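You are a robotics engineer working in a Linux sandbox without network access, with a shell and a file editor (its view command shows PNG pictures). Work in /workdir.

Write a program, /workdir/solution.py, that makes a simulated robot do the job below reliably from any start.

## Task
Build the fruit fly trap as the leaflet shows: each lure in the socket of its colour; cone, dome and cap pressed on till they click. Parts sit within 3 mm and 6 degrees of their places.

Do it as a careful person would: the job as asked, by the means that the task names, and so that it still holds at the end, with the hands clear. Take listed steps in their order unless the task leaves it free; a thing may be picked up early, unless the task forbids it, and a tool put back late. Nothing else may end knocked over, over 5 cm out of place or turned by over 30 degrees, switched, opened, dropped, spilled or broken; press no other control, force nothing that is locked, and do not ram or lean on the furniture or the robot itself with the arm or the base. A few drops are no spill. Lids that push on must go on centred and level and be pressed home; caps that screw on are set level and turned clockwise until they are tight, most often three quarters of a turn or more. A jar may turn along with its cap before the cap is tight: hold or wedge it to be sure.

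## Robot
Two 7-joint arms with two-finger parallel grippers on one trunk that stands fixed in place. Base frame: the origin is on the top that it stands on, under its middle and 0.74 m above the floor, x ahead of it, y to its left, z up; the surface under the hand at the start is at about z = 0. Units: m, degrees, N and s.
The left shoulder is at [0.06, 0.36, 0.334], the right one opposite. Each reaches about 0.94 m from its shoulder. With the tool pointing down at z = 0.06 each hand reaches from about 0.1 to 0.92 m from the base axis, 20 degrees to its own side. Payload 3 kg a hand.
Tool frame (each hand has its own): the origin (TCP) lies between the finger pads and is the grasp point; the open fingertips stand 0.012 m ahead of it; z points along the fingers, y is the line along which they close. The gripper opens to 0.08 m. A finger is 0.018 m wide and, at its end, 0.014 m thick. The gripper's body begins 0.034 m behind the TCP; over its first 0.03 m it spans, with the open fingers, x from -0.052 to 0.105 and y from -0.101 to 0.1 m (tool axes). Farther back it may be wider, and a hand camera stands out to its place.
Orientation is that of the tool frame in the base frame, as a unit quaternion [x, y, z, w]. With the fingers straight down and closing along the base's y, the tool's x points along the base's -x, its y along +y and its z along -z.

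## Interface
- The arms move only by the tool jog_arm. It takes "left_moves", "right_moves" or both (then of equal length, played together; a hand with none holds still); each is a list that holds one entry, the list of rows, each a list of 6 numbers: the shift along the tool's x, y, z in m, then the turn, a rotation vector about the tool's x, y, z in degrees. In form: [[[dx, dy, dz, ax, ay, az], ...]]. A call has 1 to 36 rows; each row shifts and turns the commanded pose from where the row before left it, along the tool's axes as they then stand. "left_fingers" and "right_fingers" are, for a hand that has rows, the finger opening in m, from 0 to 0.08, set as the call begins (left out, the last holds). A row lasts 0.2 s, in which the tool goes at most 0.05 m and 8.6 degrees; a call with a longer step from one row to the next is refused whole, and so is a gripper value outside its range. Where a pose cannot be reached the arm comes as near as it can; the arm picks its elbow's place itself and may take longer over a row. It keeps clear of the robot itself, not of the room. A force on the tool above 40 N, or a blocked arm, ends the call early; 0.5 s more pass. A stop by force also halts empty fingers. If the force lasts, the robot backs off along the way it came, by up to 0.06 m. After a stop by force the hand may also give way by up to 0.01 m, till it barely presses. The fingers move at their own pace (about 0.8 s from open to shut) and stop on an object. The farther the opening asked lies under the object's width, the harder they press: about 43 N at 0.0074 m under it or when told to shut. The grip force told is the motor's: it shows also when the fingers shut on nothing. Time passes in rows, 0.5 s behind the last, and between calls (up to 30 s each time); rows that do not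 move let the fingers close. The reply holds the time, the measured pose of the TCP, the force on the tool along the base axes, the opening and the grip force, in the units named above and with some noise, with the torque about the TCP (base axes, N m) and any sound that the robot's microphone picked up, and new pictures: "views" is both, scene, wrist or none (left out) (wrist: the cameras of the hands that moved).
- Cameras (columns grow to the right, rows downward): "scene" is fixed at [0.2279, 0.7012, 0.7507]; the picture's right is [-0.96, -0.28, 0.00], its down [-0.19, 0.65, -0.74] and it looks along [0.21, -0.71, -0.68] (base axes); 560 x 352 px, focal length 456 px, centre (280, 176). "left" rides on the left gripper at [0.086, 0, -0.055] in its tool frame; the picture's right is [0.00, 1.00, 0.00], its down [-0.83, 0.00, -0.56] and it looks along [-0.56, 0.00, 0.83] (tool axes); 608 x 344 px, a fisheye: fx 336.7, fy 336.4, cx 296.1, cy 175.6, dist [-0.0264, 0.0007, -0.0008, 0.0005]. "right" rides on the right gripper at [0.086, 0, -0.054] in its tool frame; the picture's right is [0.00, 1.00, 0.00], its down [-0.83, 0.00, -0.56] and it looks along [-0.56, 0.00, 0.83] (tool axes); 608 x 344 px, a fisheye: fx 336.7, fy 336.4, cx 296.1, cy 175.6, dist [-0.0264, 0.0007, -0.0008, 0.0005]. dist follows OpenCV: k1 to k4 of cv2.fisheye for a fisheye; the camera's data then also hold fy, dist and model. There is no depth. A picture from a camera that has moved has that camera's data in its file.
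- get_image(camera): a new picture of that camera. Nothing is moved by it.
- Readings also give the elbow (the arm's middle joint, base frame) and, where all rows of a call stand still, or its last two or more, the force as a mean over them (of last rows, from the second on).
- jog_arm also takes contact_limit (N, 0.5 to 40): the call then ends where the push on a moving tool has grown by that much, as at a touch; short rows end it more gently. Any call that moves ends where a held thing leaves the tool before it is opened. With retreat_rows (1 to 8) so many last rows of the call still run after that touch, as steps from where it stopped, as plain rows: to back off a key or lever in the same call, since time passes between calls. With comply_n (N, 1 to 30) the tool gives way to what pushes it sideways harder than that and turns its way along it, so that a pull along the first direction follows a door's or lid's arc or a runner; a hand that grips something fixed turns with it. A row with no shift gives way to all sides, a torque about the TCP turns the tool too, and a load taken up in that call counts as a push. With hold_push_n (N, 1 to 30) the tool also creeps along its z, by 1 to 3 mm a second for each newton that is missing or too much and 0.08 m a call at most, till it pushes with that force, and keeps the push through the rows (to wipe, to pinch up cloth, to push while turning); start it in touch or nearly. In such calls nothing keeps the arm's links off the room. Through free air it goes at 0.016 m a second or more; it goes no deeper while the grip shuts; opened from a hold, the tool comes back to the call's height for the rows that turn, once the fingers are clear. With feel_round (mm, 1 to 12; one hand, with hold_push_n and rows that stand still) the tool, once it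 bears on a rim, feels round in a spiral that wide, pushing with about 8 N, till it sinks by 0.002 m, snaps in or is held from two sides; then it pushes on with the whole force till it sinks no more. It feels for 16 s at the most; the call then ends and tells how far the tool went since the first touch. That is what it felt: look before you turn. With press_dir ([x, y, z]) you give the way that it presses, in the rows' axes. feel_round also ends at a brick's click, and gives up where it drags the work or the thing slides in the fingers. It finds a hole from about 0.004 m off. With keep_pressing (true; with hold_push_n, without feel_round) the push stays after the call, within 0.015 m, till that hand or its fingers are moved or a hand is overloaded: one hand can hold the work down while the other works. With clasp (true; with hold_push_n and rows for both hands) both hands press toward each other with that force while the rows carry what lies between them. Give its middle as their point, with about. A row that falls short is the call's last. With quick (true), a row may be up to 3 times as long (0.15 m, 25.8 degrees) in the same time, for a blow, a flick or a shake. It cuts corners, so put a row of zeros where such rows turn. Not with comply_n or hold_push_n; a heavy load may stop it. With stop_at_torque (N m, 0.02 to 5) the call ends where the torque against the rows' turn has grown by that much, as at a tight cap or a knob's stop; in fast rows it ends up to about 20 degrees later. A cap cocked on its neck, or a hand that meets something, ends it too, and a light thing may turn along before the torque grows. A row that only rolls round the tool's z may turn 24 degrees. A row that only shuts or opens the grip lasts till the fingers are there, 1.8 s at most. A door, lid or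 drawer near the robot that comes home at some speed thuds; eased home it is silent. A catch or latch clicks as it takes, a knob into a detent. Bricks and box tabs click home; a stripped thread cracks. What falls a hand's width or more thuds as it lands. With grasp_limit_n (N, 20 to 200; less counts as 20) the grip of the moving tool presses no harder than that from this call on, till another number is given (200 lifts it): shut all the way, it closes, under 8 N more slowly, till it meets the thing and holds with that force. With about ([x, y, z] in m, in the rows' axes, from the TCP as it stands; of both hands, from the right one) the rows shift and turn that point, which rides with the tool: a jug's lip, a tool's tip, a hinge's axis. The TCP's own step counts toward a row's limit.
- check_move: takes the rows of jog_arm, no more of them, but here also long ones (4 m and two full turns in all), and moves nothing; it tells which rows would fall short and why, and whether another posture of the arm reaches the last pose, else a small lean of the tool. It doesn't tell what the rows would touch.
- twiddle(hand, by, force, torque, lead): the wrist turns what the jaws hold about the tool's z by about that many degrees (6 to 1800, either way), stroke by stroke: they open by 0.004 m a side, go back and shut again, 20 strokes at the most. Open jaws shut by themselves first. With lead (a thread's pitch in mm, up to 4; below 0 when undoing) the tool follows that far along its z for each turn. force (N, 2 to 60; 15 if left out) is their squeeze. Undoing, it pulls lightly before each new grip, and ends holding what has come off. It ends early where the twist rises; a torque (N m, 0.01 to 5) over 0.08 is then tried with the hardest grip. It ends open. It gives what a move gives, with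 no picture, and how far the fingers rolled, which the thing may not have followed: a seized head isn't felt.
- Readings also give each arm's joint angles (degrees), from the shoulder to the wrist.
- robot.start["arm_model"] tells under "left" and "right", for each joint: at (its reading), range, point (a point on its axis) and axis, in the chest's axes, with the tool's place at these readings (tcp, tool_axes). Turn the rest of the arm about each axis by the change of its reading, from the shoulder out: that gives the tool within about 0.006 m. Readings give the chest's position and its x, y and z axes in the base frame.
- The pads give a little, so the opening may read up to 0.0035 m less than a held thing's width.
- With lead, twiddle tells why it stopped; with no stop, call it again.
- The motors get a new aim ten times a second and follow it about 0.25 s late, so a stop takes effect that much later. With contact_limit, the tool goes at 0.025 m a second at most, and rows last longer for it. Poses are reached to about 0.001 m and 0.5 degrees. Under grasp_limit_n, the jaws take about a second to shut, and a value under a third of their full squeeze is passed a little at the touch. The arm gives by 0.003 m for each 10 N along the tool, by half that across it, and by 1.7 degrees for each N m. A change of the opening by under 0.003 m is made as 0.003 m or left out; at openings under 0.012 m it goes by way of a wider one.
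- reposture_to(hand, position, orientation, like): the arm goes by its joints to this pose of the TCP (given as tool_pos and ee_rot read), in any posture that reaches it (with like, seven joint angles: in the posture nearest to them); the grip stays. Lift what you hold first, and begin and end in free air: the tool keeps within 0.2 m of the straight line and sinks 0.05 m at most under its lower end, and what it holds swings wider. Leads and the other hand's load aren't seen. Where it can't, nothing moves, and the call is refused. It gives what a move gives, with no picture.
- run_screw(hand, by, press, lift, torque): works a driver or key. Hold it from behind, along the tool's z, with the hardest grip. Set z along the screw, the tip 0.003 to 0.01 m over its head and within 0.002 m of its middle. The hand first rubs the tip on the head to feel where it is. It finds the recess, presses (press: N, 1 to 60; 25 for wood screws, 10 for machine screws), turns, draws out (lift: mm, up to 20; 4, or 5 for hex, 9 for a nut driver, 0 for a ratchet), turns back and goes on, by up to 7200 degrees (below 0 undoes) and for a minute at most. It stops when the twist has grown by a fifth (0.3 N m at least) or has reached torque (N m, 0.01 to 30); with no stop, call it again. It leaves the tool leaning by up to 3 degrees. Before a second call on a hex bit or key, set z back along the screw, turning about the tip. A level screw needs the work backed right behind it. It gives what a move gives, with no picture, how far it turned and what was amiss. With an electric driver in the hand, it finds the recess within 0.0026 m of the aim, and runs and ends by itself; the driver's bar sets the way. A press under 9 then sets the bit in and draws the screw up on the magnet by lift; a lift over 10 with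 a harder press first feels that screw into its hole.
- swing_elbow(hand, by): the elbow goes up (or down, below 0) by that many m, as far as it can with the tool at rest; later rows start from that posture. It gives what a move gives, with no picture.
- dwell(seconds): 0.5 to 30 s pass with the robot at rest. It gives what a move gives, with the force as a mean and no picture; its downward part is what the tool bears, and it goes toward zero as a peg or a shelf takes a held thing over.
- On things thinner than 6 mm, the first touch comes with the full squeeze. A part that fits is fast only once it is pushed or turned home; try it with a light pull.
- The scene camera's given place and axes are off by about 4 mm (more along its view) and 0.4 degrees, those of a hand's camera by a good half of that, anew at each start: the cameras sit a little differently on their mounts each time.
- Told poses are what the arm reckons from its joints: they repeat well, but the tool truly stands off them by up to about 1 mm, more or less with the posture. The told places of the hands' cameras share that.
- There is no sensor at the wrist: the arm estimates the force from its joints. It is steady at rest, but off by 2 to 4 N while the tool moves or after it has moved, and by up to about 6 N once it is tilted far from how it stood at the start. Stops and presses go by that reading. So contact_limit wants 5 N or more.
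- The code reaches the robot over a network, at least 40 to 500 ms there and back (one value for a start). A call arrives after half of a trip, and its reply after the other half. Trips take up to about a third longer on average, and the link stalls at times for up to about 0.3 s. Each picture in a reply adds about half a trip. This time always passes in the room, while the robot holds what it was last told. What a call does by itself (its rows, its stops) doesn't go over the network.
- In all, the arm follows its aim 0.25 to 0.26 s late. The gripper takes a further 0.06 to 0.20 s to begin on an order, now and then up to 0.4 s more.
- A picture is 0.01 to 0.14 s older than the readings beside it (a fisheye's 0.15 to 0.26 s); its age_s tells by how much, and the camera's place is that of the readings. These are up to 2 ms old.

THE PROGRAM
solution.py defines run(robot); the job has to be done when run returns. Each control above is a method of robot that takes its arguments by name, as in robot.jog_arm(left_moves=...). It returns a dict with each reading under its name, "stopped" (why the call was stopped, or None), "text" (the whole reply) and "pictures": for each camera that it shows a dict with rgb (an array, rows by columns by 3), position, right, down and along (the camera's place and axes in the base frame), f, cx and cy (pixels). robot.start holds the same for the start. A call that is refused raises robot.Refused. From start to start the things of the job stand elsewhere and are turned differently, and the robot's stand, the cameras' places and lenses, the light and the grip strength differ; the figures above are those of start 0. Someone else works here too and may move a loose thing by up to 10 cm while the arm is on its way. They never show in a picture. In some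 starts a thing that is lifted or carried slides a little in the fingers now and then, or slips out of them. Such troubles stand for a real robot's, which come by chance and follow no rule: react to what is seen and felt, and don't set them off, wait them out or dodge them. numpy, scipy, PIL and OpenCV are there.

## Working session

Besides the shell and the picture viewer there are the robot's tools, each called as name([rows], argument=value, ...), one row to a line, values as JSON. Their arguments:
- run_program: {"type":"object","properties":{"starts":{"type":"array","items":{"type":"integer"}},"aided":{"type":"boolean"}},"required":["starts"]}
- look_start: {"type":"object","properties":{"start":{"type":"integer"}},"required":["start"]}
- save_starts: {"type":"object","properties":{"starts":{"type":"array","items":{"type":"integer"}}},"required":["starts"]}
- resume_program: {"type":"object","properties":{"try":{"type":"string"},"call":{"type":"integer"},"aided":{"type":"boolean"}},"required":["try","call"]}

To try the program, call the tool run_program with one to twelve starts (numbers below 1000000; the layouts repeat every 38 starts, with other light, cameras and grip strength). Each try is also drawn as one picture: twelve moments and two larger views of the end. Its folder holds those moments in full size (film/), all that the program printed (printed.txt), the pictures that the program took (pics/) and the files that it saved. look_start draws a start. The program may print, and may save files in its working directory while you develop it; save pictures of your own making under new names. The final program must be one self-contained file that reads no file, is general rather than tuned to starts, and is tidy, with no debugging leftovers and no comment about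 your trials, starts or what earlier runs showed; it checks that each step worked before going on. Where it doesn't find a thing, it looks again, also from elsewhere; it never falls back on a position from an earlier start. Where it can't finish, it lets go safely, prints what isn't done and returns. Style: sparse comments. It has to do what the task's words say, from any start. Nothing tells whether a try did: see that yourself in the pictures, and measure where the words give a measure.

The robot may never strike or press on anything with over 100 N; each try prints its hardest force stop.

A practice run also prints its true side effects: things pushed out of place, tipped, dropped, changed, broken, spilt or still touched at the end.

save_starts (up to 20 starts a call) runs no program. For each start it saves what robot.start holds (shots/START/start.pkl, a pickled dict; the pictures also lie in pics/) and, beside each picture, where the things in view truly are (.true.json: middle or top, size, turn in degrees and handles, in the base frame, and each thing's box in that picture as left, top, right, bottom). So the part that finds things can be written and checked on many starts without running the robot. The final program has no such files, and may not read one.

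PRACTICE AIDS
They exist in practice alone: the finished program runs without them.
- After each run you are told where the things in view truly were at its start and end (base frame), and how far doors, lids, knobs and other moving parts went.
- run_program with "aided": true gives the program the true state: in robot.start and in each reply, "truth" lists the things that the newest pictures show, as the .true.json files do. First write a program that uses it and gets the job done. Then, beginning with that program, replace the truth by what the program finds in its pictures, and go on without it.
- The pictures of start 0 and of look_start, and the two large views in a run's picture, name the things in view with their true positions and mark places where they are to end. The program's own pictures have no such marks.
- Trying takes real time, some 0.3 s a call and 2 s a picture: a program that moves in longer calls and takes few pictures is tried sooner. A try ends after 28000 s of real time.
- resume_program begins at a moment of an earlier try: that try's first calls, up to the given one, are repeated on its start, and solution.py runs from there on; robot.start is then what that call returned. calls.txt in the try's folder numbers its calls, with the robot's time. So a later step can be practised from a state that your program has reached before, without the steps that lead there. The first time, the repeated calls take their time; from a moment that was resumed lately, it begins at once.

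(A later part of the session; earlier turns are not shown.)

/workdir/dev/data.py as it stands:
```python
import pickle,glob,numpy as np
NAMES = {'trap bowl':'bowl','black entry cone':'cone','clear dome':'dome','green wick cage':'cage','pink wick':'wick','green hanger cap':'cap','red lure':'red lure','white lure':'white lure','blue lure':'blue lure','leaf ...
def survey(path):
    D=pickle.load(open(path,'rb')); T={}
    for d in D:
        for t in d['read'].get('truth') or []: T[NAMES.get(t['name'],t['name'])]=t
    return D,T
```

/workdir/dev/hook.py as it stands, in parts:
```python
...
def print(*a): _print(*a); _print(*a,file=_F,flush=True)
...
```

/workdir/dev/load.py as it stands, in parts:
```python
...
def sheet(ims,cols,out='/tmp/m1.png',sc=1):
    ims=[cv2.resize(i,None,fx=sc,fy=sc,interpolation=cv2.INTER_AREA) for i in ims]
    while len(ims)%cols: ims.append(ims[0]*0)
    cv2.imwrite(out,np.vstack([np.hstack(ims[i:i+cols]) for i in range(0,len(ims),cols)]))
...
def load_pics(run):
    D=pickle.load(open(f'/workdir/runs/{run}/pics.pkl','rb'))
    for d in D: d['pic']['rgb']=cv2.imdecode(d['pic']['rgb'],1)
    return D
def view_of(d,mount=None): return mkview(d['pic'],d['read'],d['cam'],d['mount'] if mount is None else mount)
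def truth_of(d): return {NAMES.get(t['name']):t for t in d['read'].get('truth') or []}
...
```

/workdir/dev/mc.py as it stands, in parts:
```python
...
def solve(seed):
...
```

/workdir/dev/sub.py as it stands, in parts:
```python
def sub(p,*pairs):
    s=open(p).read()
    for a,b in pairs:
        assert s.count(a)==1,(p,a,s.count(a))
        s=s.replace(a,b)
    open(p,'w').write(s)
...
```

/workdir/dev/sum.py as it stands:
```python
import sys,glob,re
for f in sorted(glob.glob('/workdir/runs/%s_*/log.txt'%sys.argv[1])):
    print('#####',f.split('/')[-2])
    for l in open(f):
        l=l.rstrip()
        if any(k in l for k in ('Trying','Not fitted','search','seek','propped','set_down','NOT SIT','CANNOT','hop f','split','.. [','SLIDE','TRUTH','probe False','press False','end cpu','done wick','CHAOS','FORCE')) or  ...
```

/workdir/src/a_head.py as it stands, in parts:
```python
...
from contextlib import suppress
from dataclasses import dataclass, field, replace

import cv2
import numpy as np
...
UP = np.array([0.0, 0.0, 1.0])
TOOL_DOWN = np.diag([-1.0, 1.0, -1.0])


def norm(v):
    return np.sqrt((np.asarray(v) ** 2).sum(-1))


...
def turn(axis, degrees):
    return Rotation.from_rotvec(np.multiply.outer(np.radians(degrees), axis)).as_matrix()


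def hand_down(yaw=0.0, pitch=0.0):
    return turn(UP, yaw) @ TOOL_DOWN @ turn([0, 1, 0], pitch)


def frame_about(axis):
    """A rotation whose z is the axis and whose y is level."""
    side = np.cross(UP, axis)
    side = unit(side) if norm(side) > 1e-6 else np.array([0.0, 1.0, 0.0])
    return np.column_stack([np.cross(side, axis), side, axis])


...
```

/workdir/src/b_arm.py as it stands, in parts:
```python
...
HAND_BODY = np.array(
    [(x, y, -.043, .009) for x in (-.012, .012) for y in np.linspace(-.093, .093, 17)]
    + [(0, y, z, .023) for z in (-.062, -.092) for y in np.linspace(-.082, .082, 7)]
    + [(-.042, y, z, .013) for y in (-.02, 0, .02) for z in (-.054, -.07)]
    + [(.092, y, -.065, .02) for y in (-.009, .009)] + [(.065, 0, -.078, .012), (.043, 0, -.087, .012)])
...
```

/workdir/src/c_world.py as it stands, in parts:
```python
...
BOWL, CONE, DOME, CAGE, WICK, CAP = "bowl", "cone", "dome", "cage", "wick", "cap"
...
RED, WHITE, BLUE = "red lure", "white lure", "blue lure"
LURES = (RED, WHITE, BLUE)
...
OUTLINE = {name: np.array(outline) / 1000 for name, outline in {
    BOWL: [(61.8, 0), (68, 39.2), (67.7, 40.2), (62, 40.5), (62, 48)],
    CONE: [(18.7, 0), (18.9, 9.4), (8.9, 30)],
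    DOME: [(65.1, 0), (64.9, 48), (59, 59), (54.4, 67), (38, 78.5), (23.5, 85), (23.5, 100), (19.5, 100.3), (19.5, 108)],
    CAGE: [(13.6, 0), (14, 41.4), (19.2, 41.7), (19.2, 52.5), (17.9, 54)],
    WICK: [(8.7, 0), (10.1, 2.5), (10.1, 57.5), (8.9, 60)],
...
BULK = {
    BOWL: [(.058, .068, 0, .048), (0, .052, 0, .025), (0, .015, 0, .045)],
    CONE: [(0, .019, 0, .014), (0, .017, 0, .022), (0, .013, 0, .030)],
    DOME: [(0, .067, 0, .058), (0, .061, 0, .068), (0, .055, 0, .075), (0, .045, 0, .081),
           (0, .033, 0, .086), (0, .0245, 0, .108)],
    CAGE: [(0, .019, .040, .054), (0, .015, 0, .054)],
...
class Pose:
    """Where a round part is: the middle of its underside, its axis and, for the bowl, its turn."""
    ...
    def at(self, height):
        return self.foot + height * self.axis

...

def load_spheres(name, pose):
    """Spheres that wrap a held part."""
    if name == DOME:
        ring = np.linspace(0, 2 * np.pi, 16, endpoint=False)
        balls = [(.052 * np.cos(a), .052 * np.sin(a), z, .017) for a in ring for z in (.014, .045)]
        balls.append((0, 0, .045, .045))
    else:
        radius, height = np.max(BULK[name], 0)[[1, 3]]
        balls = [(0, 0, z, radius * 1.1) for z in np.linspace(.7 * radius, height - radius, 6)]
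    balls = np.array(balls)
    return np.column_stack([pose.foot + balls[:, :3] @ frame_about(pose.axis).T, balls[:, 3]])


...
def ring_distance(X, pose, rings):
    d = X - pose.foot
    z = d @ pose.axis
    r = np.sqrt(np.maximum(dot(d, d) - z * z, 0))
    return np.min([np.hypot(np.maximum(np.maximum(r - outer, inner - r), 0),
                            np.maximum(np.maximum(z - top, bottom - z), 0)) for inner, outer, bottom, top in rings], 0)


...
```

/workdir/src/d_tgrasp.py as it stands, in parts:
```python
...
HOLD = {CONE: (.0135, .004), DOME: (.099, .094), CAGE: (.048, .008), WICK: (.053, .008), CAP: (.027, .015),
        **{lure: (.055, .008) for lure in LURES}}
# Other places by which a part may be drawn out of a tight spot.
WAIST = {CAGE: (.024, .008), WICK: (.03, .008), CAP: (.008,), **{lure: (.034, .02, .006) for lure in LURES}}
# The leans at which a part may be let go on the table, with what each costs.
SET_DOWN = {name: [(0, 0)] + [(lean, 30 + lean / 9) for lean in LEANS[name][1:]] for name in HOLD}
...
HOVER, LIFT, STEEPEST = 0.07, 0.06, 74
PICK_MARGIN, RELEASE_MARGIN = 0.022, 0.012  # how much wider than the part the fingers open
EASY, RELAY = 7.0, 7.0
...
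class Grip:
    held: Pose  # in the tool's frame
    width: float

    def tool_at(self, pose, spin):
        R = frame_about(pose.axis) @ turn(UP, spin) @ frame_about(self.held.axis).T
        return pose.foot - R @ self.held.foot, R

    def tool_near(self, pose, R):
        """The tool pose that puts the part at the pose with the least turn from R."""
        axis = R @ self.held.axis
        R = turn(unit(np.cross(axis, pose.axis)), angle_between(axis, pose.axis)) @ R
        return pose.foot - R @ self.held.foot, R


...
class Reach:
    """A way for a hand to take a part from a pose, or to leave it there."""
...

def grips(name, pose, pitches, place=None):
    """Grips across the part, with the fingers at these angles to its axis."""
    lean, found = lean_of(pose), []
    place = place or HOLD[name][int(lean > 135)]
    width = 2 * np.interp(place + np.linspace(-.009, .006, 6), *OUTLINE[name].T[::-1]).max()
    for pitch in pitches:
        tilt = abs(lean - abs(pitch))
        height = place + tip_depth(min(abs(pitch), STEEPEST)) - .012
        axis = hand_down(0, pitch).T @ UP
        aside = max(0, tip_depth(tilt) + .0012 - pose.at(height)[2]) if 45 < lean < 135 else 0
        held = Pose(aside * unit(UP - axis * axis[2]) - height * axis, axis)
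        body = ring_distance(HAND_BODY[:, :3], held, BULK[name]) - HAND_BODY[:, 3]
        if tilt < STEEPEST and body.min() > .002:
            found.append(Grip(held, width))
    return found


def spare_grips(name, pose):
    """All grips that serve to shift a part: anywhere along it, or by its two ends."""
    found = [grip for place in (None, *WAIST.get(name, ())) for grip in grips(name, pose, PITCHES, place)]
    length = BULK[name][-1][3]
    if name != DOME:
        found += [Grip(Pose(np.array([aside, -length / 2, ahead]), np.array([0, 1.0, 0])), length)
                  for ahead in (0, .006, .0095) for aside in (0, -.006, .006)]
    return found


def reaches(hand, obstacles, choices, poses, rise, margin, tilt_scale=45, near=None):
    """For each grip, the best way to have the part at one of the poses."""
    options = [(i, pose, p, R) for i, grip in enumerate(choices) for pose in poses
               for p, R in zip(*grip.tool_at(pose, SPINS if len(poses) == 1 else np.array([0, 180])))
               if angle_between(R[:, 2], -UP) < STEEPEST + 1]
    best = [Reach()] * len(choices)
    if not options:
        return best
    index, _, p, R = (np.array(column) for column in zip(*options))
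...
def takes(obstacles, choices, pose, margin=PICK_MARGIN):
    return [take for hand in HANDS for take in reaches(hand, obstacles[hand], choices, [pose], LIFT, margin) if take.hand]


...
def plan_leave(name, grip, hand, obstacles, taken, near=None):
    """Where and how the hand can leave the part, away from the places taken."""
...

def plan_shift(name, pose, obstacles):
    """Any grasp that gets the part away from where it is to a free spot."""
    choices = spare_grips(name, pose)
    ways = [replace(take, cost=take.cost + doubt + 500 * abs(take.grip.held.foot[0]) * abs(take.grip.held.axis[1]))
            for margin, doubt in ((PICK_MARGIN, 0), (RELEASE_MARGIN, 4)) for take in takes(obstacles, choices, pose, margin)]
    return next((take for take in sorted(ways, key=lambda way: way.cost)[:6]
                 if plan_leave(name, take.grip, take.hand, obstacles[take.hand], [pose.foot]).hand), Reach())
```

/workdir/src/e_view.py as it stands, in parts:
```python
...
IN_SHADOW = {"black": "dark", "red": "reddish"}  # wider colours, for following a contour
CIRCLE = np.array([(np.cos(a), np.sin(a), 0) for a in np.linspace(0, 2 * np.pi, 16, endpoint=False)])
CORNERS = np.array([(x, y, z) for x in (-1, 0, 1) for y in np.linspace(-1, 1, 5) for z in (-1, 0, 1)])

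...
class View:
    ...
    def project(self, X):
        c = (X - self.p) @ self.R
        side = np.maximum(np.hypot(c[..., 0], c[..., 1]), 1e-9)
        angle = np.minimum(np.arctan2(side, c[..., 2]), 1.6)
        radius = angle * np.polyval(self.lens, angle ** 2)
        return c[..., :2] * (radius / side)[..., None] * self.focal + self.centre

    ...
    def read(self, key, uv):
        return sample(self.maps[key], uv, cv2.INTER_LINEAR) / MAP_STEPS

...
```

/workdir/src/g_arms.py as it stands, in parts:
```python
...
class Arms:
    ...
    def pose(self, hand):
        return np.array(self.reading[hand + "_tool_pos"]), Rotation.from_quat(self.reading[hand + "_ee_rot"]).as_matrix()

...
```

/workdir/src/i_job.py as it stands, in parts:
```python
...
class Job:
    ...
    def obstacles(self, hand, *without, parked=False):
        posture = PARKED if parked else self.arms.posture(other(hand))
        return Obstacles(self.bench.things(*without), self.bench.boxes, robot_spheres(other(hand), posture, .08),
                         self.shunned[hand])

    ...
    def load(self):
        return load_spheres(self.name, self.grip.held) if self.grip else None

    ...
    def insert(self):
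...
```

```bash
cd /workdir && for r in 016_start6 017_start10 017_start4 020_start10 020_start17 020_start18; do echo "## $r"; grep -n -B3 -A6 "left the fingers" runs/$r/log.txt | tail -12 | cut -c1-200; done; ls runs/023_start0 runs/023_start0/film | head -40; python dev/sum.py 023 | cut -c1-170 | grep -v "probe False" | head -120
```

```text
## 016_start6
71-[249 432]   confirm wick True 0.90 [0.368  0.0474 0.    ] err [-1.0, 0.4, 0.0] tilt 0/0.0
72-[256 443]    .. ['heard: thud', 'stopped (right hand): the held thing left the tool; the commanded pose is now the measured one']
73-[256 443]    hop failed 2
74:Trying again: the wick left the fingers.
75-[257 445] search wick
76-[261 453]    seek wick 2 0.81 [0.261 0.186 0.01 ] [ 0.26 -0.96  0.  ] err [-0.2, 1.4, 0.1] tilt 90/90.0
77-Not fitted: wick, cap, because no hand can get at the wick.
78-[263 459] end cpu 26
## 017_start10
59-[198 400] === pick dome left pitch 0 cost 2.5
--
79-[233 489]    seek bowl 4 0.50 [0.3   0.076 0.   ] [0. 0. 1.] err [0.3, -0.3, 0.0] tilt 0/0.0 yaw -1.0
80-[234 493]    .. ['heard: thud', 'stopped (left hand): the held thing left the tool; the commanded pose is now the measured one']
81-[234 493]    hop failed 2
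82:Trying again: the dome left the fingers.
83-[235 494] search dome
84-[239 508]    seek dome 2 0.30 [0.285 0.104 0.066] [ 0.67  0.74 -0.02] err [9.7, 10.8, -16.2] tilt 32/91.0
85-[241 514]    seek dome 3 0.30 [0.285 0.104 0.066] [ 0.67  0.74 -0.02] err [9.7, 10.8, -16.2] tilt 32/91.0
86-[243 519]    seek dome 4 0.28 [0.286 0.103 0.066] [ 0.64  0.77 -0.02] err [8.2, 11.2, -16.2] tilt 32/91.0
87-[257 553]    seek dome 11 0.27 [0.299 0.096 0.066] [ 0.41  0.91 -0.02] err [9.3, 12.7, -16.2] tilt 32/91.0
88-[272 589]    seek dome 18 0.27 [0.299 0.096 0.066] [ 0.41  0.91 -0.02] err [9.3, 12.7, -16.2] tilt 32/91.0
## 017_start4
19-[87 168]   confirm white lure True 0.88 [0.3595 0.1971 0.    ] err [-0.5, 1.1, 0.0] tilt 0/0.0
20-[94 178]    .. ['stopped (right hand): the held thing left the tool; the commanded pose is now the measured one']
21-[94 178]    hop failed 2
22:Trying again: the white lure left the fingers.
23-[95 180] search white lure
24-[99 188]    seek white lure 2 0.90 [0.436 0.119 0.008] [ 0.87 -0.49  0.02] err [-1.3, 1.7, 0.4] tilt 89/89.0
25-Not fitted: white lure, blue lure, dome, cage, wick, cap, because no hand can get at the white lure.
26-[101 193] end cpu 20
## 020_start10
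29-[110 217]   done white lure [([0.276, 0.044, 0.036], 0, [0.004, 0.068]), ([0.3, 0.075, 0.024], 0, [0.0, 0.048])]
30-[110 217] === pick blue lure right pitch 0 cost 0.2
31-[112 221]   confirm blue lure True 0.92 [0.4188 0.0809 0.    ] err [-0.2, -0.1, 0.0] tilt 0/0.0
32:Trying again: the blue lure left the fingers.
33-[118 230] search blue lure
34-[122 238]    seek blue lure 2 0.92 [0.438 0.089 0.008] [0.88 0.47 0.02] err [0.6, 0.3, 0.4] tilt 89/89.0
35-Not fitted: blue lure, dome, cage, wick, cap, because no hand can get at the blue lure.
36-[124 244] end cpu 22
## 020_start17
1-[32 71] survey {'left': [1.7, -0.1, -0.1, 5.1, -0.5, 1.4], 'right': [-0.8, 0.9, -2.9, 2.4, -3.4, 0.2]} boxes 12 missing [] 
2-[32 71] === pick cone right pitch 0 cost 0.2
3-[35 92]   confirm cone True 0.81 [0.4097 0.1615 0.    ] err [0.7, -0.5, 0.0] tilt 0/0.0
4:Trying again: the cone left the fingers.
5-[41 103] search cone
6-[45 114]    seek cone 2 0.70 [0.406 0.142 0.023] [ 0.18  0.85 -0.5 ] err [0.6, 0.3, 0.2] tilt 119/120.0
7-Not fitted: cone, red lure, white lure, blue lure, dome, cage, wick, cap, because no hand can get at the cone.
8-[47 122] end cpu 20
## 020_start18
17-[80 141]   done red lure [([0.134, 0.087, 0.036], 0, [0.004, 0.068]), ([0.16, 0.057, 0.024], 0, [0.0, 0.048])]
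18-[80 141] === pick white lure right pitch 12 cost 0.3
19-[82 146]   confirm white lure True 0.87 [0.2342 0.1828 0.    ] err [0.2, -0.2, 0.0] tilt 0/0.0
20:Trying again: the white lure left the fingers.
21-[88 154] search white lure
22-[93 162]    seek white lure 2 0.40 [ 0.744 -0.209  0.008] [ 0.   -1.    0.02] err [529.0, -393.0, 0.4] tilt 89/89.0
23-[96 172]    seek white lure 3 0.80 [0.232 0.179 0.008] [-0.51 -0.86  0.02] err [1.0, -0.0, 0.4] tilt 89/89.0
24-Not fitted: white lure, blue lure, dome, cage, wick, cap, because no hand can get at the white lure.
25-[98 179] end cpu 21
runs/023_start0:
calls.txt
film
film.png
log.txt
pics
pics.pkl
printed.txt
solution.py

runs/023_start0/film:
00_0s.png
01_41s.png
02_63s.png
03_118s.png
04_148s.png
05_207s.png
06_264s.png
07_372s.png
08_464s.png
09_639s.png
10_750s.png
11_872s.png
##### 023_start0
[74 166] CHAOS red lure [ 0.012 -0.041  0.011]
[75 167]    SLIDE red lure insert after 10.2 s [-4.5, 114.9, 139.5] w 0.0249
Trying again: the red lure left the fingers.
[75 167] search red lure
[80 177]    seek red lure 2 0.90 [0.083 0.089 0.008] [0.88 0.48 0.02] err [-0.2, -0.5, 0.4] tilt 89/89.0
[80 177] === pick red lure right pitch -72 cost 3.5 lean 89 at [0.111 0.104 0.008]
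[88 198] set_down [ 0.509 -0.232  0.008] [ 0.97 -0.26  0.02]
[96 216] === pick red lure right pitch 72 cost 0.2 lean 89 at [ 0.54  -0.238  0.008]
[104 236] set_down [ 0.54 -0.24  0.  ] [0. 0. 1.]
[121 273]    SLIDE red lure aim after 3.1 s [-18.3, 36.1, 125.1] w 0.0
[121 273]    .. ['stopped (right hand): the held thing left the tool; the commanded pose is now the measured one']
[121 273]    hop failed 2
Trying again: the red lure left the fingers.
[121 273] search red lure
[126 285]    seek red lure 2 0.92 [0.395 0.066 0.008] [-0.43  0.9   0.02] err [-0.5, -0.1, 0.4] tilt 89/89.0
[134 304] set_down [ 0.54 -0.24  0.  ] [0. 0. 1.]
[142 321] === pick red lure right pitch E cost 0.2 lean 89 at [0.382 0.095 0.008]
[150 340] set_down [ 0.592 -0.411  0.008] [0.26 0.97 0.02]
[158 357] === pick red lure right pitch -48 cost 1.1 lean 89 at [ 0.601 -0.381  0.008]
[167 376] set_down [ 0.6  -0.38  0.  ] [0. 0. 1.]
[306 654]   done wick [([0.255, 0.107, 0.14], 0, [0.11, 0.17]), ([0.256, 0.107, 0.024], 0, [0.0, 0.048])]
[320 680] CHAOS cap [0.027 0.029 0.039]
[321 682]    SLIDE cap insert after 11.4 s [28.1, -96.6, 240.9] w 0.0549
[321 682]    .. ['heard: thud']
Trying again: the cap left the fingers.
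[321 682] search cap
[325 689]    seek cap 2 0.87 [0.348 0.258 0.024] [-0.17 -0.99  0.  ] err [-1.0, -1.3, 0.4] tilt 90/90.0
[325 689] === pick cap right pitch 96 cost 2.9 lean 90 at [0.345 0.24  0.024]
[329 705]    seek cap 1 0.78 [0.346 0.26  0.024] [-0.12 -0.99  0.  ] err [-1.6, 0.4, 0.4] tilt 90/90.0
[335 716] set_down [0.425 0.191 0.014] [-0.29  0.51  0.81]
[337 721]    SLIDE cap set_down after 4.7 s [-103.3, 71.6, -41.9] w 0.0
[337 721]    .. ['stopped (right hand): the held thing left the tool; the commanded pose is now the measured one']
[337 721]    hop failed 2
Trying again: the cap left the fingers.
[337 721] search cap
[343 734]    seek cap 2 0.86 [0.555 0.193 0.041] [-0.73 -0.17 -0.66] err [-1.7, -0.3, 1.1] tilt 139/131.0
[343 734] === pick cap right pitch 120 cost 0.3 lean 131 at [0.542 0.19  0.029]
[345 742]    seek cap 1 0.60 [0.553 0.193 0.041] [-0.74 -0.13 -0.66] err [-3.8, 0.8, 1.1] tilt 139/131.0
[351 754] set_down [ 0.396 -0.091  0.024] [-0.87 -0.5   0.  ]
[358 768]    seek cap 1 0.85 [ 0.398 -0.092  0.024] [-0.87 -0.49  0.  ] err [-0.1, 0.5, 0.4] tilt 90/90.0
[358 768] === pick cap left pitch -48 cost 2.2 lean 90 at [ 0.382 -0.101  0.024]
[363 785]    seek cap 1 0.83 [ 0.398 -0.092  0.024] [-0.87 -0.49  0.  ] err [0.6, -0.2, 0.4] tilt 90/90.0
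[369 796] set_down [ 0.384 -0.1    0.005] [-0.21  0.    0.98]
[407 872] end cpu 68
##### 023_start13
[162 298] CHAOS dome [ 0.026 -0.004  0.011]
[163 298]    TRUTH moved wick [0.343, -0.113, 0.03] [0.402, -0.105, 0.01] 90
[163 300]    SLIDE dome insert after 13.7 s [-170.5, -159.5, 4.0] w 0.0554
Trying again: the dome left the fingers.
[163 300] search dome
[164 300]    TRUTH moved cage [0.44, -0.28, 0.027] [0.457, -0.3, 0.027] 0
[167 308]    seek dome 2 0.39 [ 0.429 -0.246  0.066] [-0.48  0.88 -0.02] err [-11.7, 1.3, 13.8] tilt 132/91.0
[169 313]    seek dome 3 0.39 [ 0.429 -0.246  0.066] [-0.48  0.88 -0.02] err [-11.7, 1.3, 13.8] tilt 132/91.0
[169 313]    propped dome 3 0.22 [ 0.073 -0.224  0.215] [-0.74  0.25 -0.63] err [-382.3, -11.0, 130.1] tilt 132/128.8
[171 322]    seek dome 4 0.44 [ 0.434 -0.241  0.066] [-0.63  0.77 -0.02] err [-15.5, 1.0, 13.8] tilt 132/91.0
[171 322]    propped dome 4 0.22 [ 0.075 -0.225  0.217] [-0.74  0.25 -0.63] err [-380.2, -11.4, 131.8] tilt 132/128.8
[173 333]    seek dome 5 0.39 [ 0.43  -0.251  0.066] [-0.41  0.91 -0.02] err [-7.2, -1.9, 13.8] tilt 132/91.0
[173 333]    propped dome 5 0.21 [ 0.074 -0.226  0.216] [-0.74  0.25 -0.63] err [-380.6, -12.2, 131.3] tilt 132/129.0
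[175 341]    seek dome 6 0.39 [ 0.43  -0.251  0.066] [-0.41  0.91 -0.02] err [-7.2, -1.9, 13.8] tilt 132/91.0
[175 341]    propped dome 5 0.21 [ 0.074 -0.226  0.216] [-0.74  0.25 -0.63] err [-380.8, -12.4, 131.2] tilt 132/129.0
[179 358]    seek dome 7 0.41 [ 0.43  -0.25   0.066] [-0.42  0.91 -0.02] err [-8.2, -1.1, 13.8] tilt 132/91.0
[179 358]    propped dome 5 0.19 [ 0.073 -0.227  0.216] [-0.73  0.25 -0.63] err [-381.3, -13.1, 130.7] tilt 132/129.1
[182 372]    seek dome 8 0.41 [ 0.43  -0.25   0.066] [-0.42  0.91 -0.02] err [-8.2, -1.1, 13.8] tilt 132/91.0
[182 372]    propped dome 5 0.33 [ 0.091 -0.179  0.162] [-0.68 -0.    0.73] err [-360.5, 20.9, 150.5] tilt 132/42.8
[185 386]    seek dome 9 0.41 [ 0.43  -0.25   0.066] [-0.42  0.91 -0.02] err [-8.2, -1.1, 13.8] tilt 132/91.0
[185 386]    propped dome 5 0.20 [-0.003 -0.204  0.233] [ 0.59  0.56 -0.59] err [-386.4, 25.8, 149.9] tilt 132/126.1
[187 396]    seek dome 10 0.34 [ 0.431 -0.254  0.066] [-0.39  0.92 -0.02] err [-4.7, -4.1, 13.8] tilt 132/91.0
[187 396]    propped dome 5 0.20 [-0.003 -0.204  0.233] [ 0.58  0.56 -0.59] err [-386.4, 25.8, 149.9] tilt 132/126.1
[189 408]    seek dome 11 0.34 [ 0.431 -0.254  0.066] [-0.39  0.92 -0.02] err [-4.7, -4.1, 13.8] tilt 132/91.0
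[189 408]    propped dome 5 0.20 [-0.003 -0.204  0.233] [ 0.58  0.56 -0.59] err [-386.4, 25.8, 149.9] tilt 132/126.1
[203 447]    seek dome 18 0.34 [ 0.431 -0.254  0.066] [-0.39  0.92 -0.02] err [-4.7, -4.1, 13.8] tilt 132/91.0
[203 447]    propped dome 5 0.20 [-0.003 -0.204  0.233] [ 0.58  0.56 -0.59] err [-386.4, 25.8, 149.9] tilt 132/126.1
[218 488]    seek dome 25 0.30 [ 0.429 -0.252  0.066] [-0.39  0.92 -0.02] err [-6.9, -2.5, 13.8] tilt 132/91.0
[218 488]    propped dome 5 0.20 [-0.003 -0.204  0.233] [ 0.58  0.56 -0.59] err [-386.4, 25.7, 149.9] tilt 132/126.1
[232 528]    seek dome 32 0.32 [ 0.38  -0.196  0.066] [ 0.91 -0.41 -0.02] err [14.0, -18.4, 13.8] tilt 132/91.0
[232 528]    propped dome 5 0.20 [-0.003 -0.204  0.233] [ 0.58  0.56 -0.59] err [-386.4, 25.8, 149.9] tilt 132/126.1
[247 577]    seek dome 39 0.32 [ 0.38  -0.196  0.066] [ 0.91 -0.41 -0.02] err [14.0, -18.4, 13.8] tilt 132/91.0
[247 577]    propped dome 5 0.20 [-0.003 -0.204  0.233] [ 0.58  0.56 -0.59] err [-386.4, 25.8, 150.0] tilt 132/126.1
[261 616]    seek dome 46 0.32 [ 0.38  -0.196  0.066] [ 0.91 -0.41 -0.02] err [14.0, -18.4, 13.8] tilt 132/91.0
[261 616]    propped dome 5 0.20 [-0.003 -0.204  0.233] [ 0.58  0.56 -0.59] err [-386.4, 25.8, 149.9] tilt 132/126.1
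[276 665]    seek dome 53 0.31 [ 0.429 -0.25   0.066] [-0.4   0.92 -0.02] err [-7.6, -0.7, 13.8] tilt 132/91.0
[276 665]    propped dome 5 0.20 [-0.003 -0.204  0.233] [ 0.58  0.56 -0.59] err [-386.4, 25.8, 149.9] tilt 132/126.1
Not fitted: dome, cage, wick, cap, because the dome is nowhere to be seen.
[277 679] end cpu 150
##### 023_start2
[93 179] CHAOS white lure [-0.025  0.019  0.032]
[94 180]    SLIDE white lure insert after 7.2 s [-158.8, -13.0, 114.1] w 0.0252
Trying again: the white lure left the fingers.
[94 180] search white lure
[99 188]    seek white lure 2 0.91 [ 0.316 -0.163  0.008] [0.42 0.91 0.02] err [-0.5, -1.0, 0.4] tilt 89/89.0
[99 188] === pick white lure left pitch 108 cost 1.7 lean 89 at [ 0.33  -0.134  0.008]
[107 203] set_down [0.471 0.372 0.008] [-0.97  0.26  0.02]
[115 217] === pick white lure left pitch -48 cost 5.3 lean 89 at [0.44  0.378 0.008]
[123 234] set_down [0.44 0.38 0.  ] [0. 0. 1.]
[123 234]    split hop 1
[124 236]    split hop 1
[125 239]    split hop 1
[171 317]    SLIDE blue lure aim after 17.0 s [-0.3, 0.4, 3.0] w 0.0161
[196 356]    .. ['stopped in row 4 (left hand): the held thing left the tool; the commanded pose is now the measured one']
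Trying again: the dome left the fingers.
[196 356] search dome
[201 363]    seek dome 2 0.80 [ 0.489 -0.29   0.   ] [0. 0. 1.] err [-0.5, -1.5, 0.0] tilt 0/0.0
[264 464] CHAOS wick [-0.005  0.014  0.028]
[265 465]    SLIDE wick insert after 8.5 s [48.3, -141.6, 237.2] w 0.0256
[265 465]    .. ['heard: thud']
Trying again: the wick left the fingers.
[265 465] search wick
[269 472]    seek wick 2 0.83 [ 0.047 -0.108  0.01 ] [0.96 0.28 0.  ] err [-0.9, -1.2, 0.1] tilt 90/90.0
Not fitted: wick, cap, because no hand can get at the wick.
[271 477] end cpu 43
##### 023_start3
[167 293] CHAOS cage [ 0.039 -0.009  0.022]
[168 295]    SLIDE cage insert after 9.1 s [-133.1, -10.7, 186.2] w 0.045
[168 295]    .. ['heard: thud']
Trying again: the cage left the fingers.
[168 295] search cage
[172 301]    seek cage 2 0.62 [0.257 0.112 0.015] [ 0.99 -0.12  0.1 ] err [4.4, -0.6, 0.6] tilt 83/84.0
[172 301] === pick cage right pitch 96 cost 0.6 lean 84 at [0.283 0.108 0.018]
[180 316] set_down [0.48  0.007 0.015] [-0.   -0.99  0.1 ]
```

```bash
cd /workdir && for s in 3 5 9 36 37; do echo "### $s"; grep -v "probe\|press\|held w\|confirm bowl" runs/023_start$s/log.txt | awk '/CHAOS/{f=1} f' | cut -c1-150 | awk '!/seek|propped/ || c++<9' | tail -22; done
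```

```text
### 3
[251 442]   confirm trap True 0.86 [0.1514 0.1332 0.    ] err [-0.6, 0.2, 0.0] tilt 0/0.0
[251 442]   NOT SITTING wick 0.00
[251 442]    propped wick 3 0.47 [ 0.053  0.226 -0.01 ] [ 0.68 -0.23  0.7 ] err [-17.2, 14.6, 0.5] tilt 90/45.9
[253 446]    seek wick 4 0.31 [0.098 0.198 0.01 ] [-0.76  0.65  0.  ] err [-15.7, 13.5, 0.1] tilt 90/90.0
[253 446]   confirm trap True 0.87 [0.1514 0.1332 0.    ] err [-0.6, 0.2, 0.0] tilt 0/0.0
[253 446]   NOT SITTING wick 0.00
[253 446]    propped wick 4 0.33 [0.097 0.211 0.036] [-0.67  0.22 -0.7 ] err [-13.8, 13.8, 4.6] tilt 90/134.7
[258 459]    seek wick 5 0.31 [0.098 0.198 0.01 ] [-0.76  0.65  0.  ] err [-15.7, 13.5, 0.1] tilt 90/90.0
[258 459]   confirm trap True 0.87 [0.1513 0.1332 0.    ] err [-0.7, 0.2, 0.0] tilt 0/0.0
[258 459]   NOT SITTING wick 0.00
[258 459]    propped wick 5 0.33 [ 0.058  0.224 -0.006] [ 0.67 -0.22  0.7 ] err [-13.2, 13.7, 5.2] tilt 90/45.2
[260 464]    seek wick 6 0.22 [0.059 0.217 0.01 ] [1.   0.09 0.  ] err [-1.8, 16.0, 0.1] tilt 90/90.0
[260 464]   confirm trap True 0.89 [0.1514 0.1332 0.    ] err [-0.6, 0.2, 0.0] tilt 0/0.0
[260 464]   NOT SITTING wick 0.00
[262 469]   confirm trap True 0.89 [0.1514 0.1332 0.    ] err [-0.6, 0.2, 0.0] tilt 0/0.0
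[262 469]   NOT SITTING wick 0.00
[264 474]   confirm trap True 0.89 [0.1514 0.1332 0.    ] err [-0.6, 0.2, 0.0] tilt 0/0.0
[264 474]   NOT SITTING wick 0.00
[278 504]   confirm trap True 0.89 [0.1514 0.1332 0.    ] err [-0.6, 0.2, 0.0] tilt 0/0.0
[278 504]   NOT SITTING wick 0.00
Not fitted: wick, cap, because no hand can get at the wick.
[294 542] end cpu 58
### 5
[48 110] CHAOS cone [ 0.003 -0.012  0.014]
[49 111]    SLIDE cone insert after 9.9 s [15.8, 20.8, 89.5] w 0.0451
Trying again: the cone left the fingers.
[49 111] search cone
[54 119]    seek cone 2 0.49 [-0.086 -0.207  0.023] [-0.05 -0.86 -0.5 ] err [-324.7, -193.1, -3.8] tilt 119/120.0
[57 125]    seek cone 3 0.60 [0.059 0.024 0.023] [ 0.04 -0.87 -0.5 ] err [-178.5, 37.8, -3.8] tilt 119/120.0
[57 125]    propped cone 3 0.47 [ 0.239 -0.023  0.007] [-0.26  0.13  0.96] err [-3.1, 5.9, 2.2] tilt 119/17.1
[60 133]    seek cone 4 0.53 [0.061 0.019 0.023] [-0.11 -0.86 -0.5 ] err [-178.7, 33.1, -3.8] tilt 119/120.0
[60 133]    propped cone 4 0.49 [ 0.237 -0.017  0.012] [ 0.01 -0.25  0.97] err [-1.2, 6.6, 7.8] tilt 119/14.8
[62 140]    seek cone 5 0.51 [0.051 0.011 0.   ] [0. 0. 1.] err [-187.1, 37.8, -4.0] tilt 119/0.0
[62 140]    propped cone 5 0.44 [ 0.237 -0.017  0.014] [ 0.02 -0.19  0.98] err [-1.1, 7.1, 10.1] tilt 119/11.0
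[64 147]    seek cone 6 0.51 [0.051 0.011 0.   ] [0. 0. 1.] err [-187.1, 37.8, -4.0] tilt 119/0.0
[64 147]    propped cone 5 0.52 [ 0.237 -0.018  0.016] [ 0.02 -0.1   0.99] err [-1.1, 7.9, 12.4] tilt 119/5.9
Not fitted: cone, red lure, white lure, blue lure, dome, cage, wick, cap, because the cone is nowhere to be seen.
[167 438] end cpu 107
### 9
[146 340] CHAOS cone [ 0.004 -0.005  0.035]
[147 341]    SLIDE cone insert after 13.2 s [4.5, 32.3, 110.7] w 0.0444
Trying again: the cone left the fingers.
[147 341] search cone
[153 352]    seek cone 2 0.00 [0. 0. 0.] [0. 0. 1.] err [-195.0, -4.0, -4.0] tilt 119/0.0
[156 362]    seek cone 3 0.00 [0. 0. 0.] [0. 0. 1.] err [-195.0, -4.0, -4.0] tilt 119/0.0
[156 362]    propped cone 3 0.63 [0.203 0.009 0.023] [-0.45  0.48  0.75] err [1.4, 12.4, 15.2] tilt 119/41.5
Not fitted: cone, red lure, white lure, blue lure, dome, cage, wick, cap, because no hand can get at the cone.
[158 369] end cpu 51
### 36
[48 115] CHAOS cone [ 0.005 -0.034  0.037]
[49 116]    SLIDE cone insert after 10.9 s [-7.9, -10.6, 113.5] w 0.0452
Trying again: the cone left the fingers.
[49 116] search cone
[55 127]    seek cone 2 0.00 [0. 0. 0.] [0. 0. 1.] err [-305.0, -196.0, -4.0] tilt 180/0.0
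[58 134]    seek cone 3 0.00 [0. 0. 0.] [0. 0. 1.] err [-305.0, -196.0, -4.0] tilt 180/0.0
[58 134]    propped cone 3 0.64 [0.305 0.194 0.014] [0.01 0.21 0.98] err [-0.2, 0.7, 9.7] tilt 180/12.0
[58 134] === pick red lure right pitch 0 cost 0.1 lean 0 at [0.439 0.225 0.032]
[60 141]   confirm red lure True 0.83 [0.4391 0.2242 0.    ] err [-0.9, -0.8, 0.0] tilt 0/0.0
[66 151] set_down [ 0.48 -0.38  0.  ] [0. 0. 1.]
[74 166]   confirm red lure True 0.89 [ 0.4806 -0.3806  0.    ] err [-1.4, -0.6, 0.0] tilt 0/0.0
[74 166] === pick wick right pitch 0 cost 0.2 lean 0 at [0.375 0.065 0.03 ]
[76 177]   confirm wick True 0.88 [0.3758 0.0651 0.    ] err [-0.2, 0.1, 0.0] tilt 0/0.0
[82 188] set_down [0.28 0.02 0.  ] [0. 0. 1.]
[89 200]   confirm wick True 0.88 [0.281  0.0199 0.    ] err [0.0, 0.9, 0.0] tilt 0/0.0
Not fitted: cone, red lure, white lure, blue lure, dome, cage, wick, cap, because no hand can get at the cone.
[91 206] end cpu 32
### 37
[88 197] CHAOS red lure [ 0.007 -0.003  0.018]
[89 199]    SLIDE red lure insert after 12.0 s [10.9, 24.9, 113.9] w 0.0252
Trying again: the red lure left the fingers.
[89 199] search red lure
[94 208]    seek red lure 2 0.00 [0. 0. 0.] [0. 0. 1.] err [-199.0, 48.0, 8.0] tilt 113/0.0
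[96 212]    seek red lure 3 0.00 [0. 0. 0.] [0. 0. 1.] err [-199.0, 48.0, 8.0] tilt 113/0.0
[98 218]    seek red lure 4 0.43 [ 0.212 -0.025  0.008] [-0.57 -0.82  0.02] err [-5.0, -3.0, -15.6] tilt 113/89.0
[100 223]    seek red lure 5 0.63 [ 0.224 -0.026  0.008] [-0.71 -0.7   0.02] err [2.4, -0.9, -15.6] tilt 113/89.0
Not fitted: red lure, white lure, blue lure, dome, cage, wick, cap, because no hand can get at the red lure.
[102 229] end cpu 28
```

```bash
cd /workdir && cat dev/lib.py && cat > dev/t20.py <<'E'
exec(open('/workdir/dev/load.py').read())
ims=[]
for run,name in (('023_start5',CONE),('023_start9',CONE),('023_start36',CONE),('023_start37',RED)):
    D=[d for d in load_pics(run) if d['tag']=='search'][-200:]
    log=open(f'/workdir/runs/{run}/log.txt').read(); n0=int([l for l in log.split('\n') if 'CHAOS' in l][-1][1:].split()[0])
    D=[d for d in D if d['n']>n0][:5]
    for d in (D+D)[:5]:
        v=view_of(d); b=Pose(*d['loose'][BOWL]); c=v.project(b.at(.03)); z=2.0*norm(b.foot-v.p)/.33*1.0
        A=np.array([[z,0,150-z*c[0]],[0,z,150-z*c[1]]]); ims.append(cv2.warpAffine(np.clip(v.rgb[:,:,::-1]*1.3,0,255).astype(np.uint8),A,(300,300),flags=cv2.INTER_CUBIC))
    print(run,truth_of(D[0]).get(name),b)
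sheet(ims,5)
E
python dev/t20.py
```

```text
import glob,sys,os
os.chdir('/workdir'); sys.path.insert(0,'/workdir/dev')
exec('\n'.join(open(f).read() for f in sorted(glob.glob('/workdir/src/*.py'))))
023_start5 {'name': 'black entry cone', 'centre': [0.238, -0.027, 0.019], 'size': [0.038, 0.038, 0.03], 'yaw': -10.0, 'tilt': 119, 'foot_top_z': [-0.011, 0.05]} Pose(foot=array([2.28345916e-01, 9.53640520e-03, 1.38777878e-17]), axis=array([0., 0., 1.]), yaw=np.float64(132.38918534423564), propped=False)
023_start9 {'name': 'black entry cone', 'centre': [0.195, 0.004, 0.019], 'size': [0.038, 0.038, 0.03], 'yaw': 162.0, 'tilt': 119, 'foot_top_z': [-0.01, 0.049]} Pose(foot=array([ 1.66679291e-01,  3.03750934e-02, -3.46944695e-18]), axis=array([0., 0., 1.]), yaw=np.float64(46.56396147262437), propped=False)
023_start36 {'name': 'black entry cone', 'centre': [0.305, 0.196, 0.019], 'size': [0.038, 0.038, 0.03], 'yaw': 96.0, 'tilt': 180, 'foot_top_z': [0.004, 0.034]} Pose(foot=array([3.12132084e-01, 2.33793780e-01, 3.46944695e-18]), axis=array([0., 0., 1.]), yaw=np.float64(112.5129258695054), propped=False)
023_start37 {'name': 'red lure', 'centre': [0.199, -0.048, 0.024], 'size': [0.017, 0.017, 0.064], 'yaw': -40.0, 'tilt': 113, 'foot_top_z': [0.003, 0.045]} Pose(foot=array([ 2.25417028e-01, -5.59064941e-02,  2.08166817e-17]), axis=array([0., 0., 1.]), yaw=np.float64(31.088596150623598), propped=False)
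```

View /tmp/m1.png

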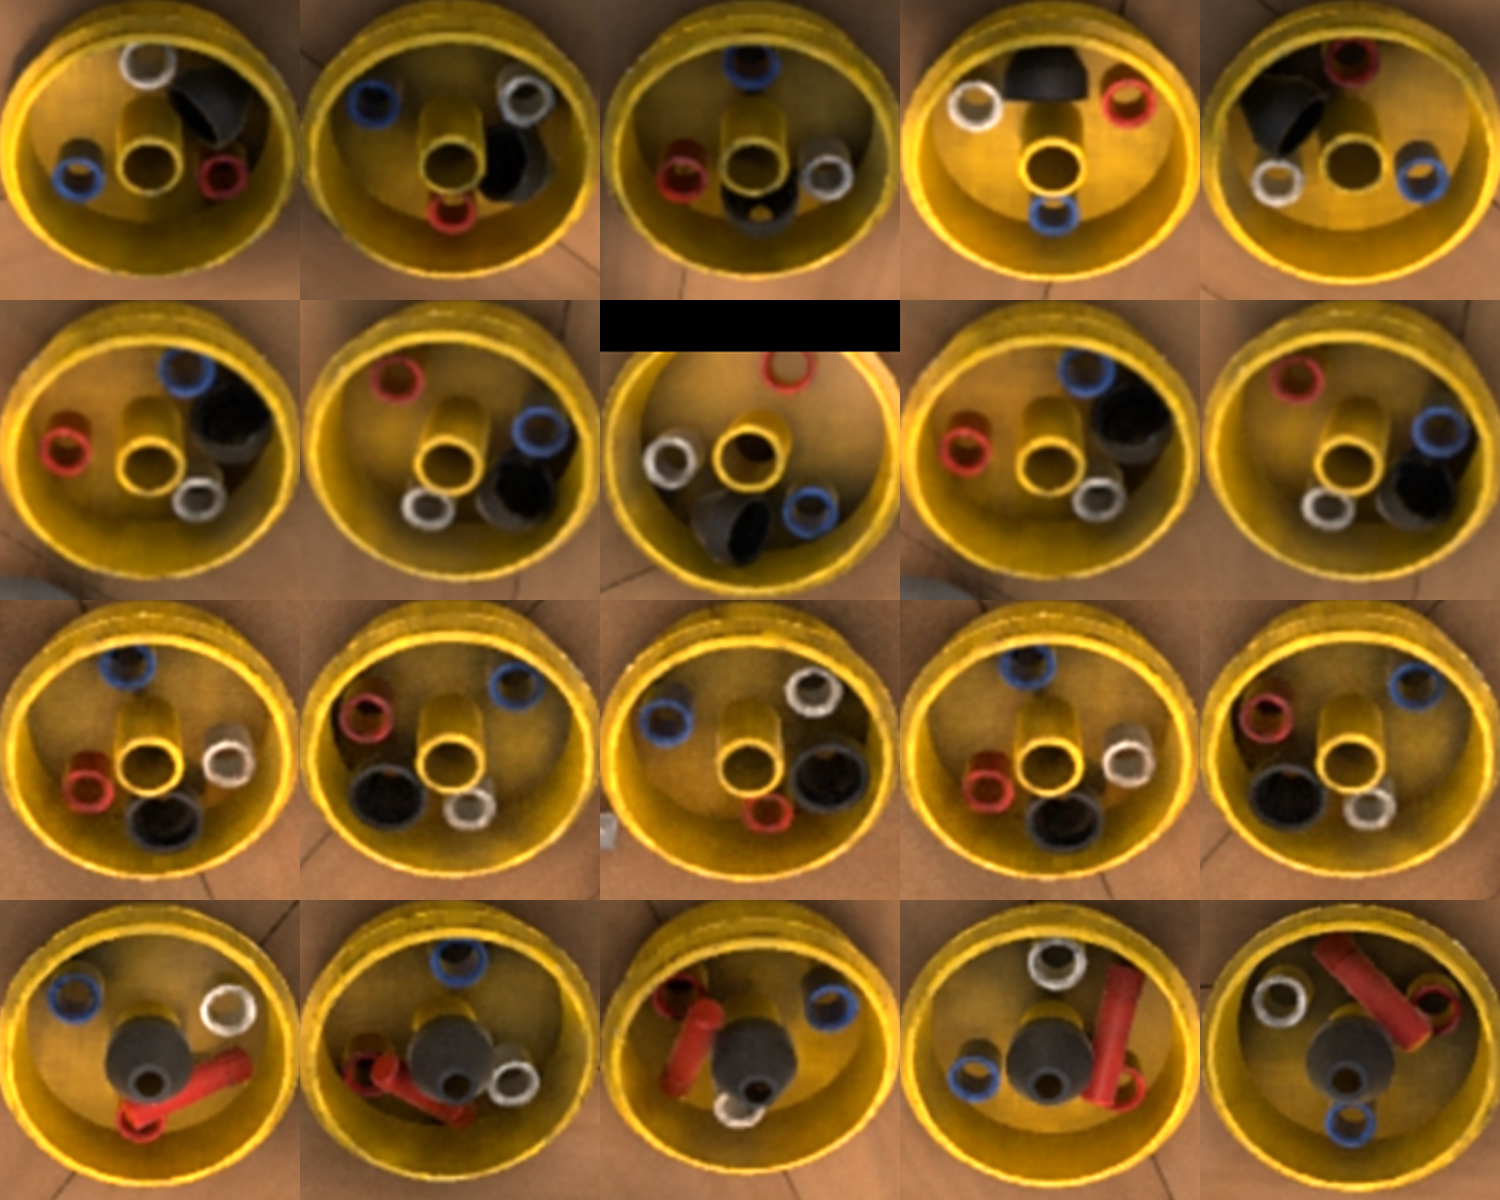

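```bash
cd /workdir && cp -r src /tmp/src_024 && mkdir -p dev/bak && cp -r src dev/bak/src_024 && cat dev/sub.py && python - <<'E'
import sys; sys.path.insert(0,'dev')
from sub import *
sub('src/d_tgrasp.py',
('''WAIST = {CAGE: (.024, .008), WICK: (.03, .008), CAP: (.008,), **{lure: (.034, .02, .006) for lure in LURES}}
''','''WAIST = {CONE: (.004, .011), DOME: (.099, .104), CAGE: (.048, .024, .008), WICK: (.054, .03, .006), CAP: (.027, .008),
         **{lure: (.057, .034, .02, .005) for lure in LURES}}
'''),
('''    width: float

    def tool_at''','''    width: float
    doubt: float = 0.0  # what its risk costs
    askew: bool = False  # the part swings into line as the fingers shut

    def tool_at'''),
('''def grips(name, pose, pitches, place=None):''','''def clears_hand(name, held):
    return (ring_distance(HAND_BODY[:, :3], held, BULK[name]) - HAND_BODY[:, 3]).min() > .002


def grips(name, pose, pitches):'''),
('''    place = place or HOLD[name]''','''    place = HOLD[name]'''),
('''        body = ring_distance(HAND_BODY[:, :3], held, BULK[name]) - HAND_BODY[:, 3]
        if tilt < STEEPEST and body.min() > .002:''','''        if tilt < STEEPEST and clears_hand(name, held):'''),
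)
s=open('src/d_tgrasp.py').read()
a=s.index('def spare_grips'); b=s.index('def reaches')
s=s[:a]+'''def end_grips(name):
    length = BULK[name][-1][3]
    return [Grip(Pose(np.array([aside, -length / 2, ahead]), np.array([0, 1.0, 0])), length, 500 * abs(aside))
            for ahead in (0, .006, .0095) for aside in (0, -.006, .006) if name != DOME]


def spare_grips(name, skews):
    """Grips that serve to shift a part: anywhere along it, askew or with the very fingertips."""
    found = []
    for skew, pitch, place, ahead in product(skews, np.arange(-162, 181, 18), WAIST[name], (0, .0065, .0105)):
        axis = turn(UP, skew) @ hand_down(0, pitch).T @ UP
        held = Pose(ahead * UP - place * axis, axis)
        x, y, z = skin(name, held).T
        between = y[(np.abs(x) < .01) & (z < .013)]
        if len(between) and z.min() < .005 and np.ptp(between) < .07 and clears_hand(name, held):
            held.foot[1] -= (between.min() + between.max()) / 2
            found.append(Grip(held, round(np.ptp(between), 3), abs(skew) / 10 + 200 * ahead, bool(skew)))
    return found


'''+s[b:]
a=s.index('def plan_shift')
s=s[:a]+'''def plan_shift(name, pose, obstacles):
    """Any grasp that gets the part away from where it is to a free spot."""
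    for skews in ([0], [-25, 25], [-50, 50]):
        choices = spare_grips(name, skews) + end_grips(name) * (0 in skews)
        for margin in (PICK_MARGIN, RELEASE_MARGIN, TIGHT_MARGIN):
            for take in sorted(takes(obstacles, choices, pose, margin), key=lambda way: way.cost + way.grip.doubt)[:4]:
                if plan_leave(name, take.grip, take.hand, obstacles[take.hand], [pose.foot]).hand:
                    return take
    return Reach()


'''
s=s.replace("PICK_MARGIN, RELEASE_MARGIN = 0.022, 0.012  # how","PICK_MARGIN, RELEASE_MARGIN, TIGHT_MARGIN = 0.022, 0.012, 0.005  # how")
open('src/d_tgrasp.py','w').write(s)
sub('src/a_head.py',("from dataclasses import dataclass, field, replace\n","from dataclasses import dataclass, field, replace\nfrom itertools import product\n"),
("TOOL_DOWN = np.diag([-1.0, 1.0, -1.0])\n","TOOL_DOWN = np.diag([-1.0, 1.0, -1.0])\nCIRCLE = np.array([(np.cos(a), np.sin(a), 0) for a in np.linspace(0, 2 * np.pi, 16, endpoint=False)])\n"))
sub('src/e_view.py',("CIRCLE = np.array([(np.cos(a), np.sin(a), 0) for a in np.linspace(0, 2 * np.pi, 16, endpoint=False)])\n",""))
sub('src/c_world.py',
('''def load_spheres(name, pose):''','''def skin(name, pose):
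    """Points all over the part's side."""
    heights = np.linspace(0, OUTLINE[name][-1, 1], 25)[:, None, None]
    radii = np.interp(heights, *OUTLINE[name].T[::-1])
    return (pose.at(heights) + radii * (CIRCLE @ frame_about(pose.axis).T)).reshape(-1, 3)


def load_spheres(name, pose):'''))
E
cat > dev/mc2.py <<'E'
import sys; A=sys.argv[1:]; __name__='x'
exec(open('/workdir/dev/mc.py').read())
def pitch(g): return 'E' if abs(g.held.axis[1])>.95 else '%d%s'%(round(np.degrees(np.arctan2(g.held.axis[0],-g.held.axis[2]))),'s%.0f'%np.degrees(np.arcsin(g.held.axis[1])) if g.askew else '')
for s in A: print(solve(int(s)),flush=True)
E
export OMP_NUM_THREADS=1 OPENBLAS_NUM_THREADS=1; (python dev/mc2.py 15 41 55 65 87 106 211 > /tmp/a.txt & python dev/mc2.py 226 240 250 261 280 282 288 289 > /tmp/b.txt; wait); cat /tmp/a.txt /tmp/b.txt
```

```text
def sub(p,*pairs):
    s=open(p).read()
    for a,b in pairs:
        assert s.count(a)==1,(p,a,s.count(a))
        s=s.replace(a,b)
    open(p,'w').write(s)
def between(p,a,b,new):
    s=open(p).read(); i=s.index(a); j=s.index(b,i) if b else len(s)
    open(p,'w').write(s[:i]+new+s[j:])
15 L35 cap lean 89 at [0.53 0.13] gap 3: [shift lE:5>89] l60:15>12 r0:1 OK 7s
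41 L25 cone lean 119 at [0.42 0.02] gap 36: [shift l126:1>119] r96:30>43 r0:1 OK 6s
55 L36 blue lure lean 89 at [0.54 0.12] gap 2: FAIL 3s
65 L6 blue lure lean 89 at [0.15 0.43] gap 22: FAIL 3s
87 L23 cone lean 119 at [0.46 0.32] gap 49: [shift l-90:1>119] l96:30>44 l0:1 OK 7s
106 L20 red lure lean 89 at [0.16 0.39] gap 0: [white lure r-18:1>0] FAIL 7s
211 L6 red lure lean 89 at [0.13 0.31] gap 1: [blue lure l72:3>0] FAIL 7s
226 L33 cage lean 84 at [ 0.02 -0.07] gap 1: [wick l18:0>0] FAIL 9s
240 L33 cage lean 84 at [ 0.06 -0.09] gap 43: [shift l-36:4>0] r12:3 OK 1s
250 L7 wick lean 89 at [ 0.14 -0.3 ] gap 8: [cap l18:0>0] FAIL 5s
261 L18 blue lure lean 89 at [0.12 0.43] gap 2: FAIL 3s
280 L37 red lure lean 89 at [0.55 0.14] gap 1: FAIL 2s
282 L23 cone lean 119 at [0.46 0.36] gap 10: [shift l-90s25:5>119] r96:30>43 l0:1 OK 8s
288 L27 cone lean 119 at [0.43 0.4 ] gap 40: [shift r-126:1>119] l96:33>43 l0:1 OK 8s
289 L25 cone lean 119 at [0.42 0.01] gap 50: [shift r-126:0>119] l96:32>43 r0:1 OK 7s
```

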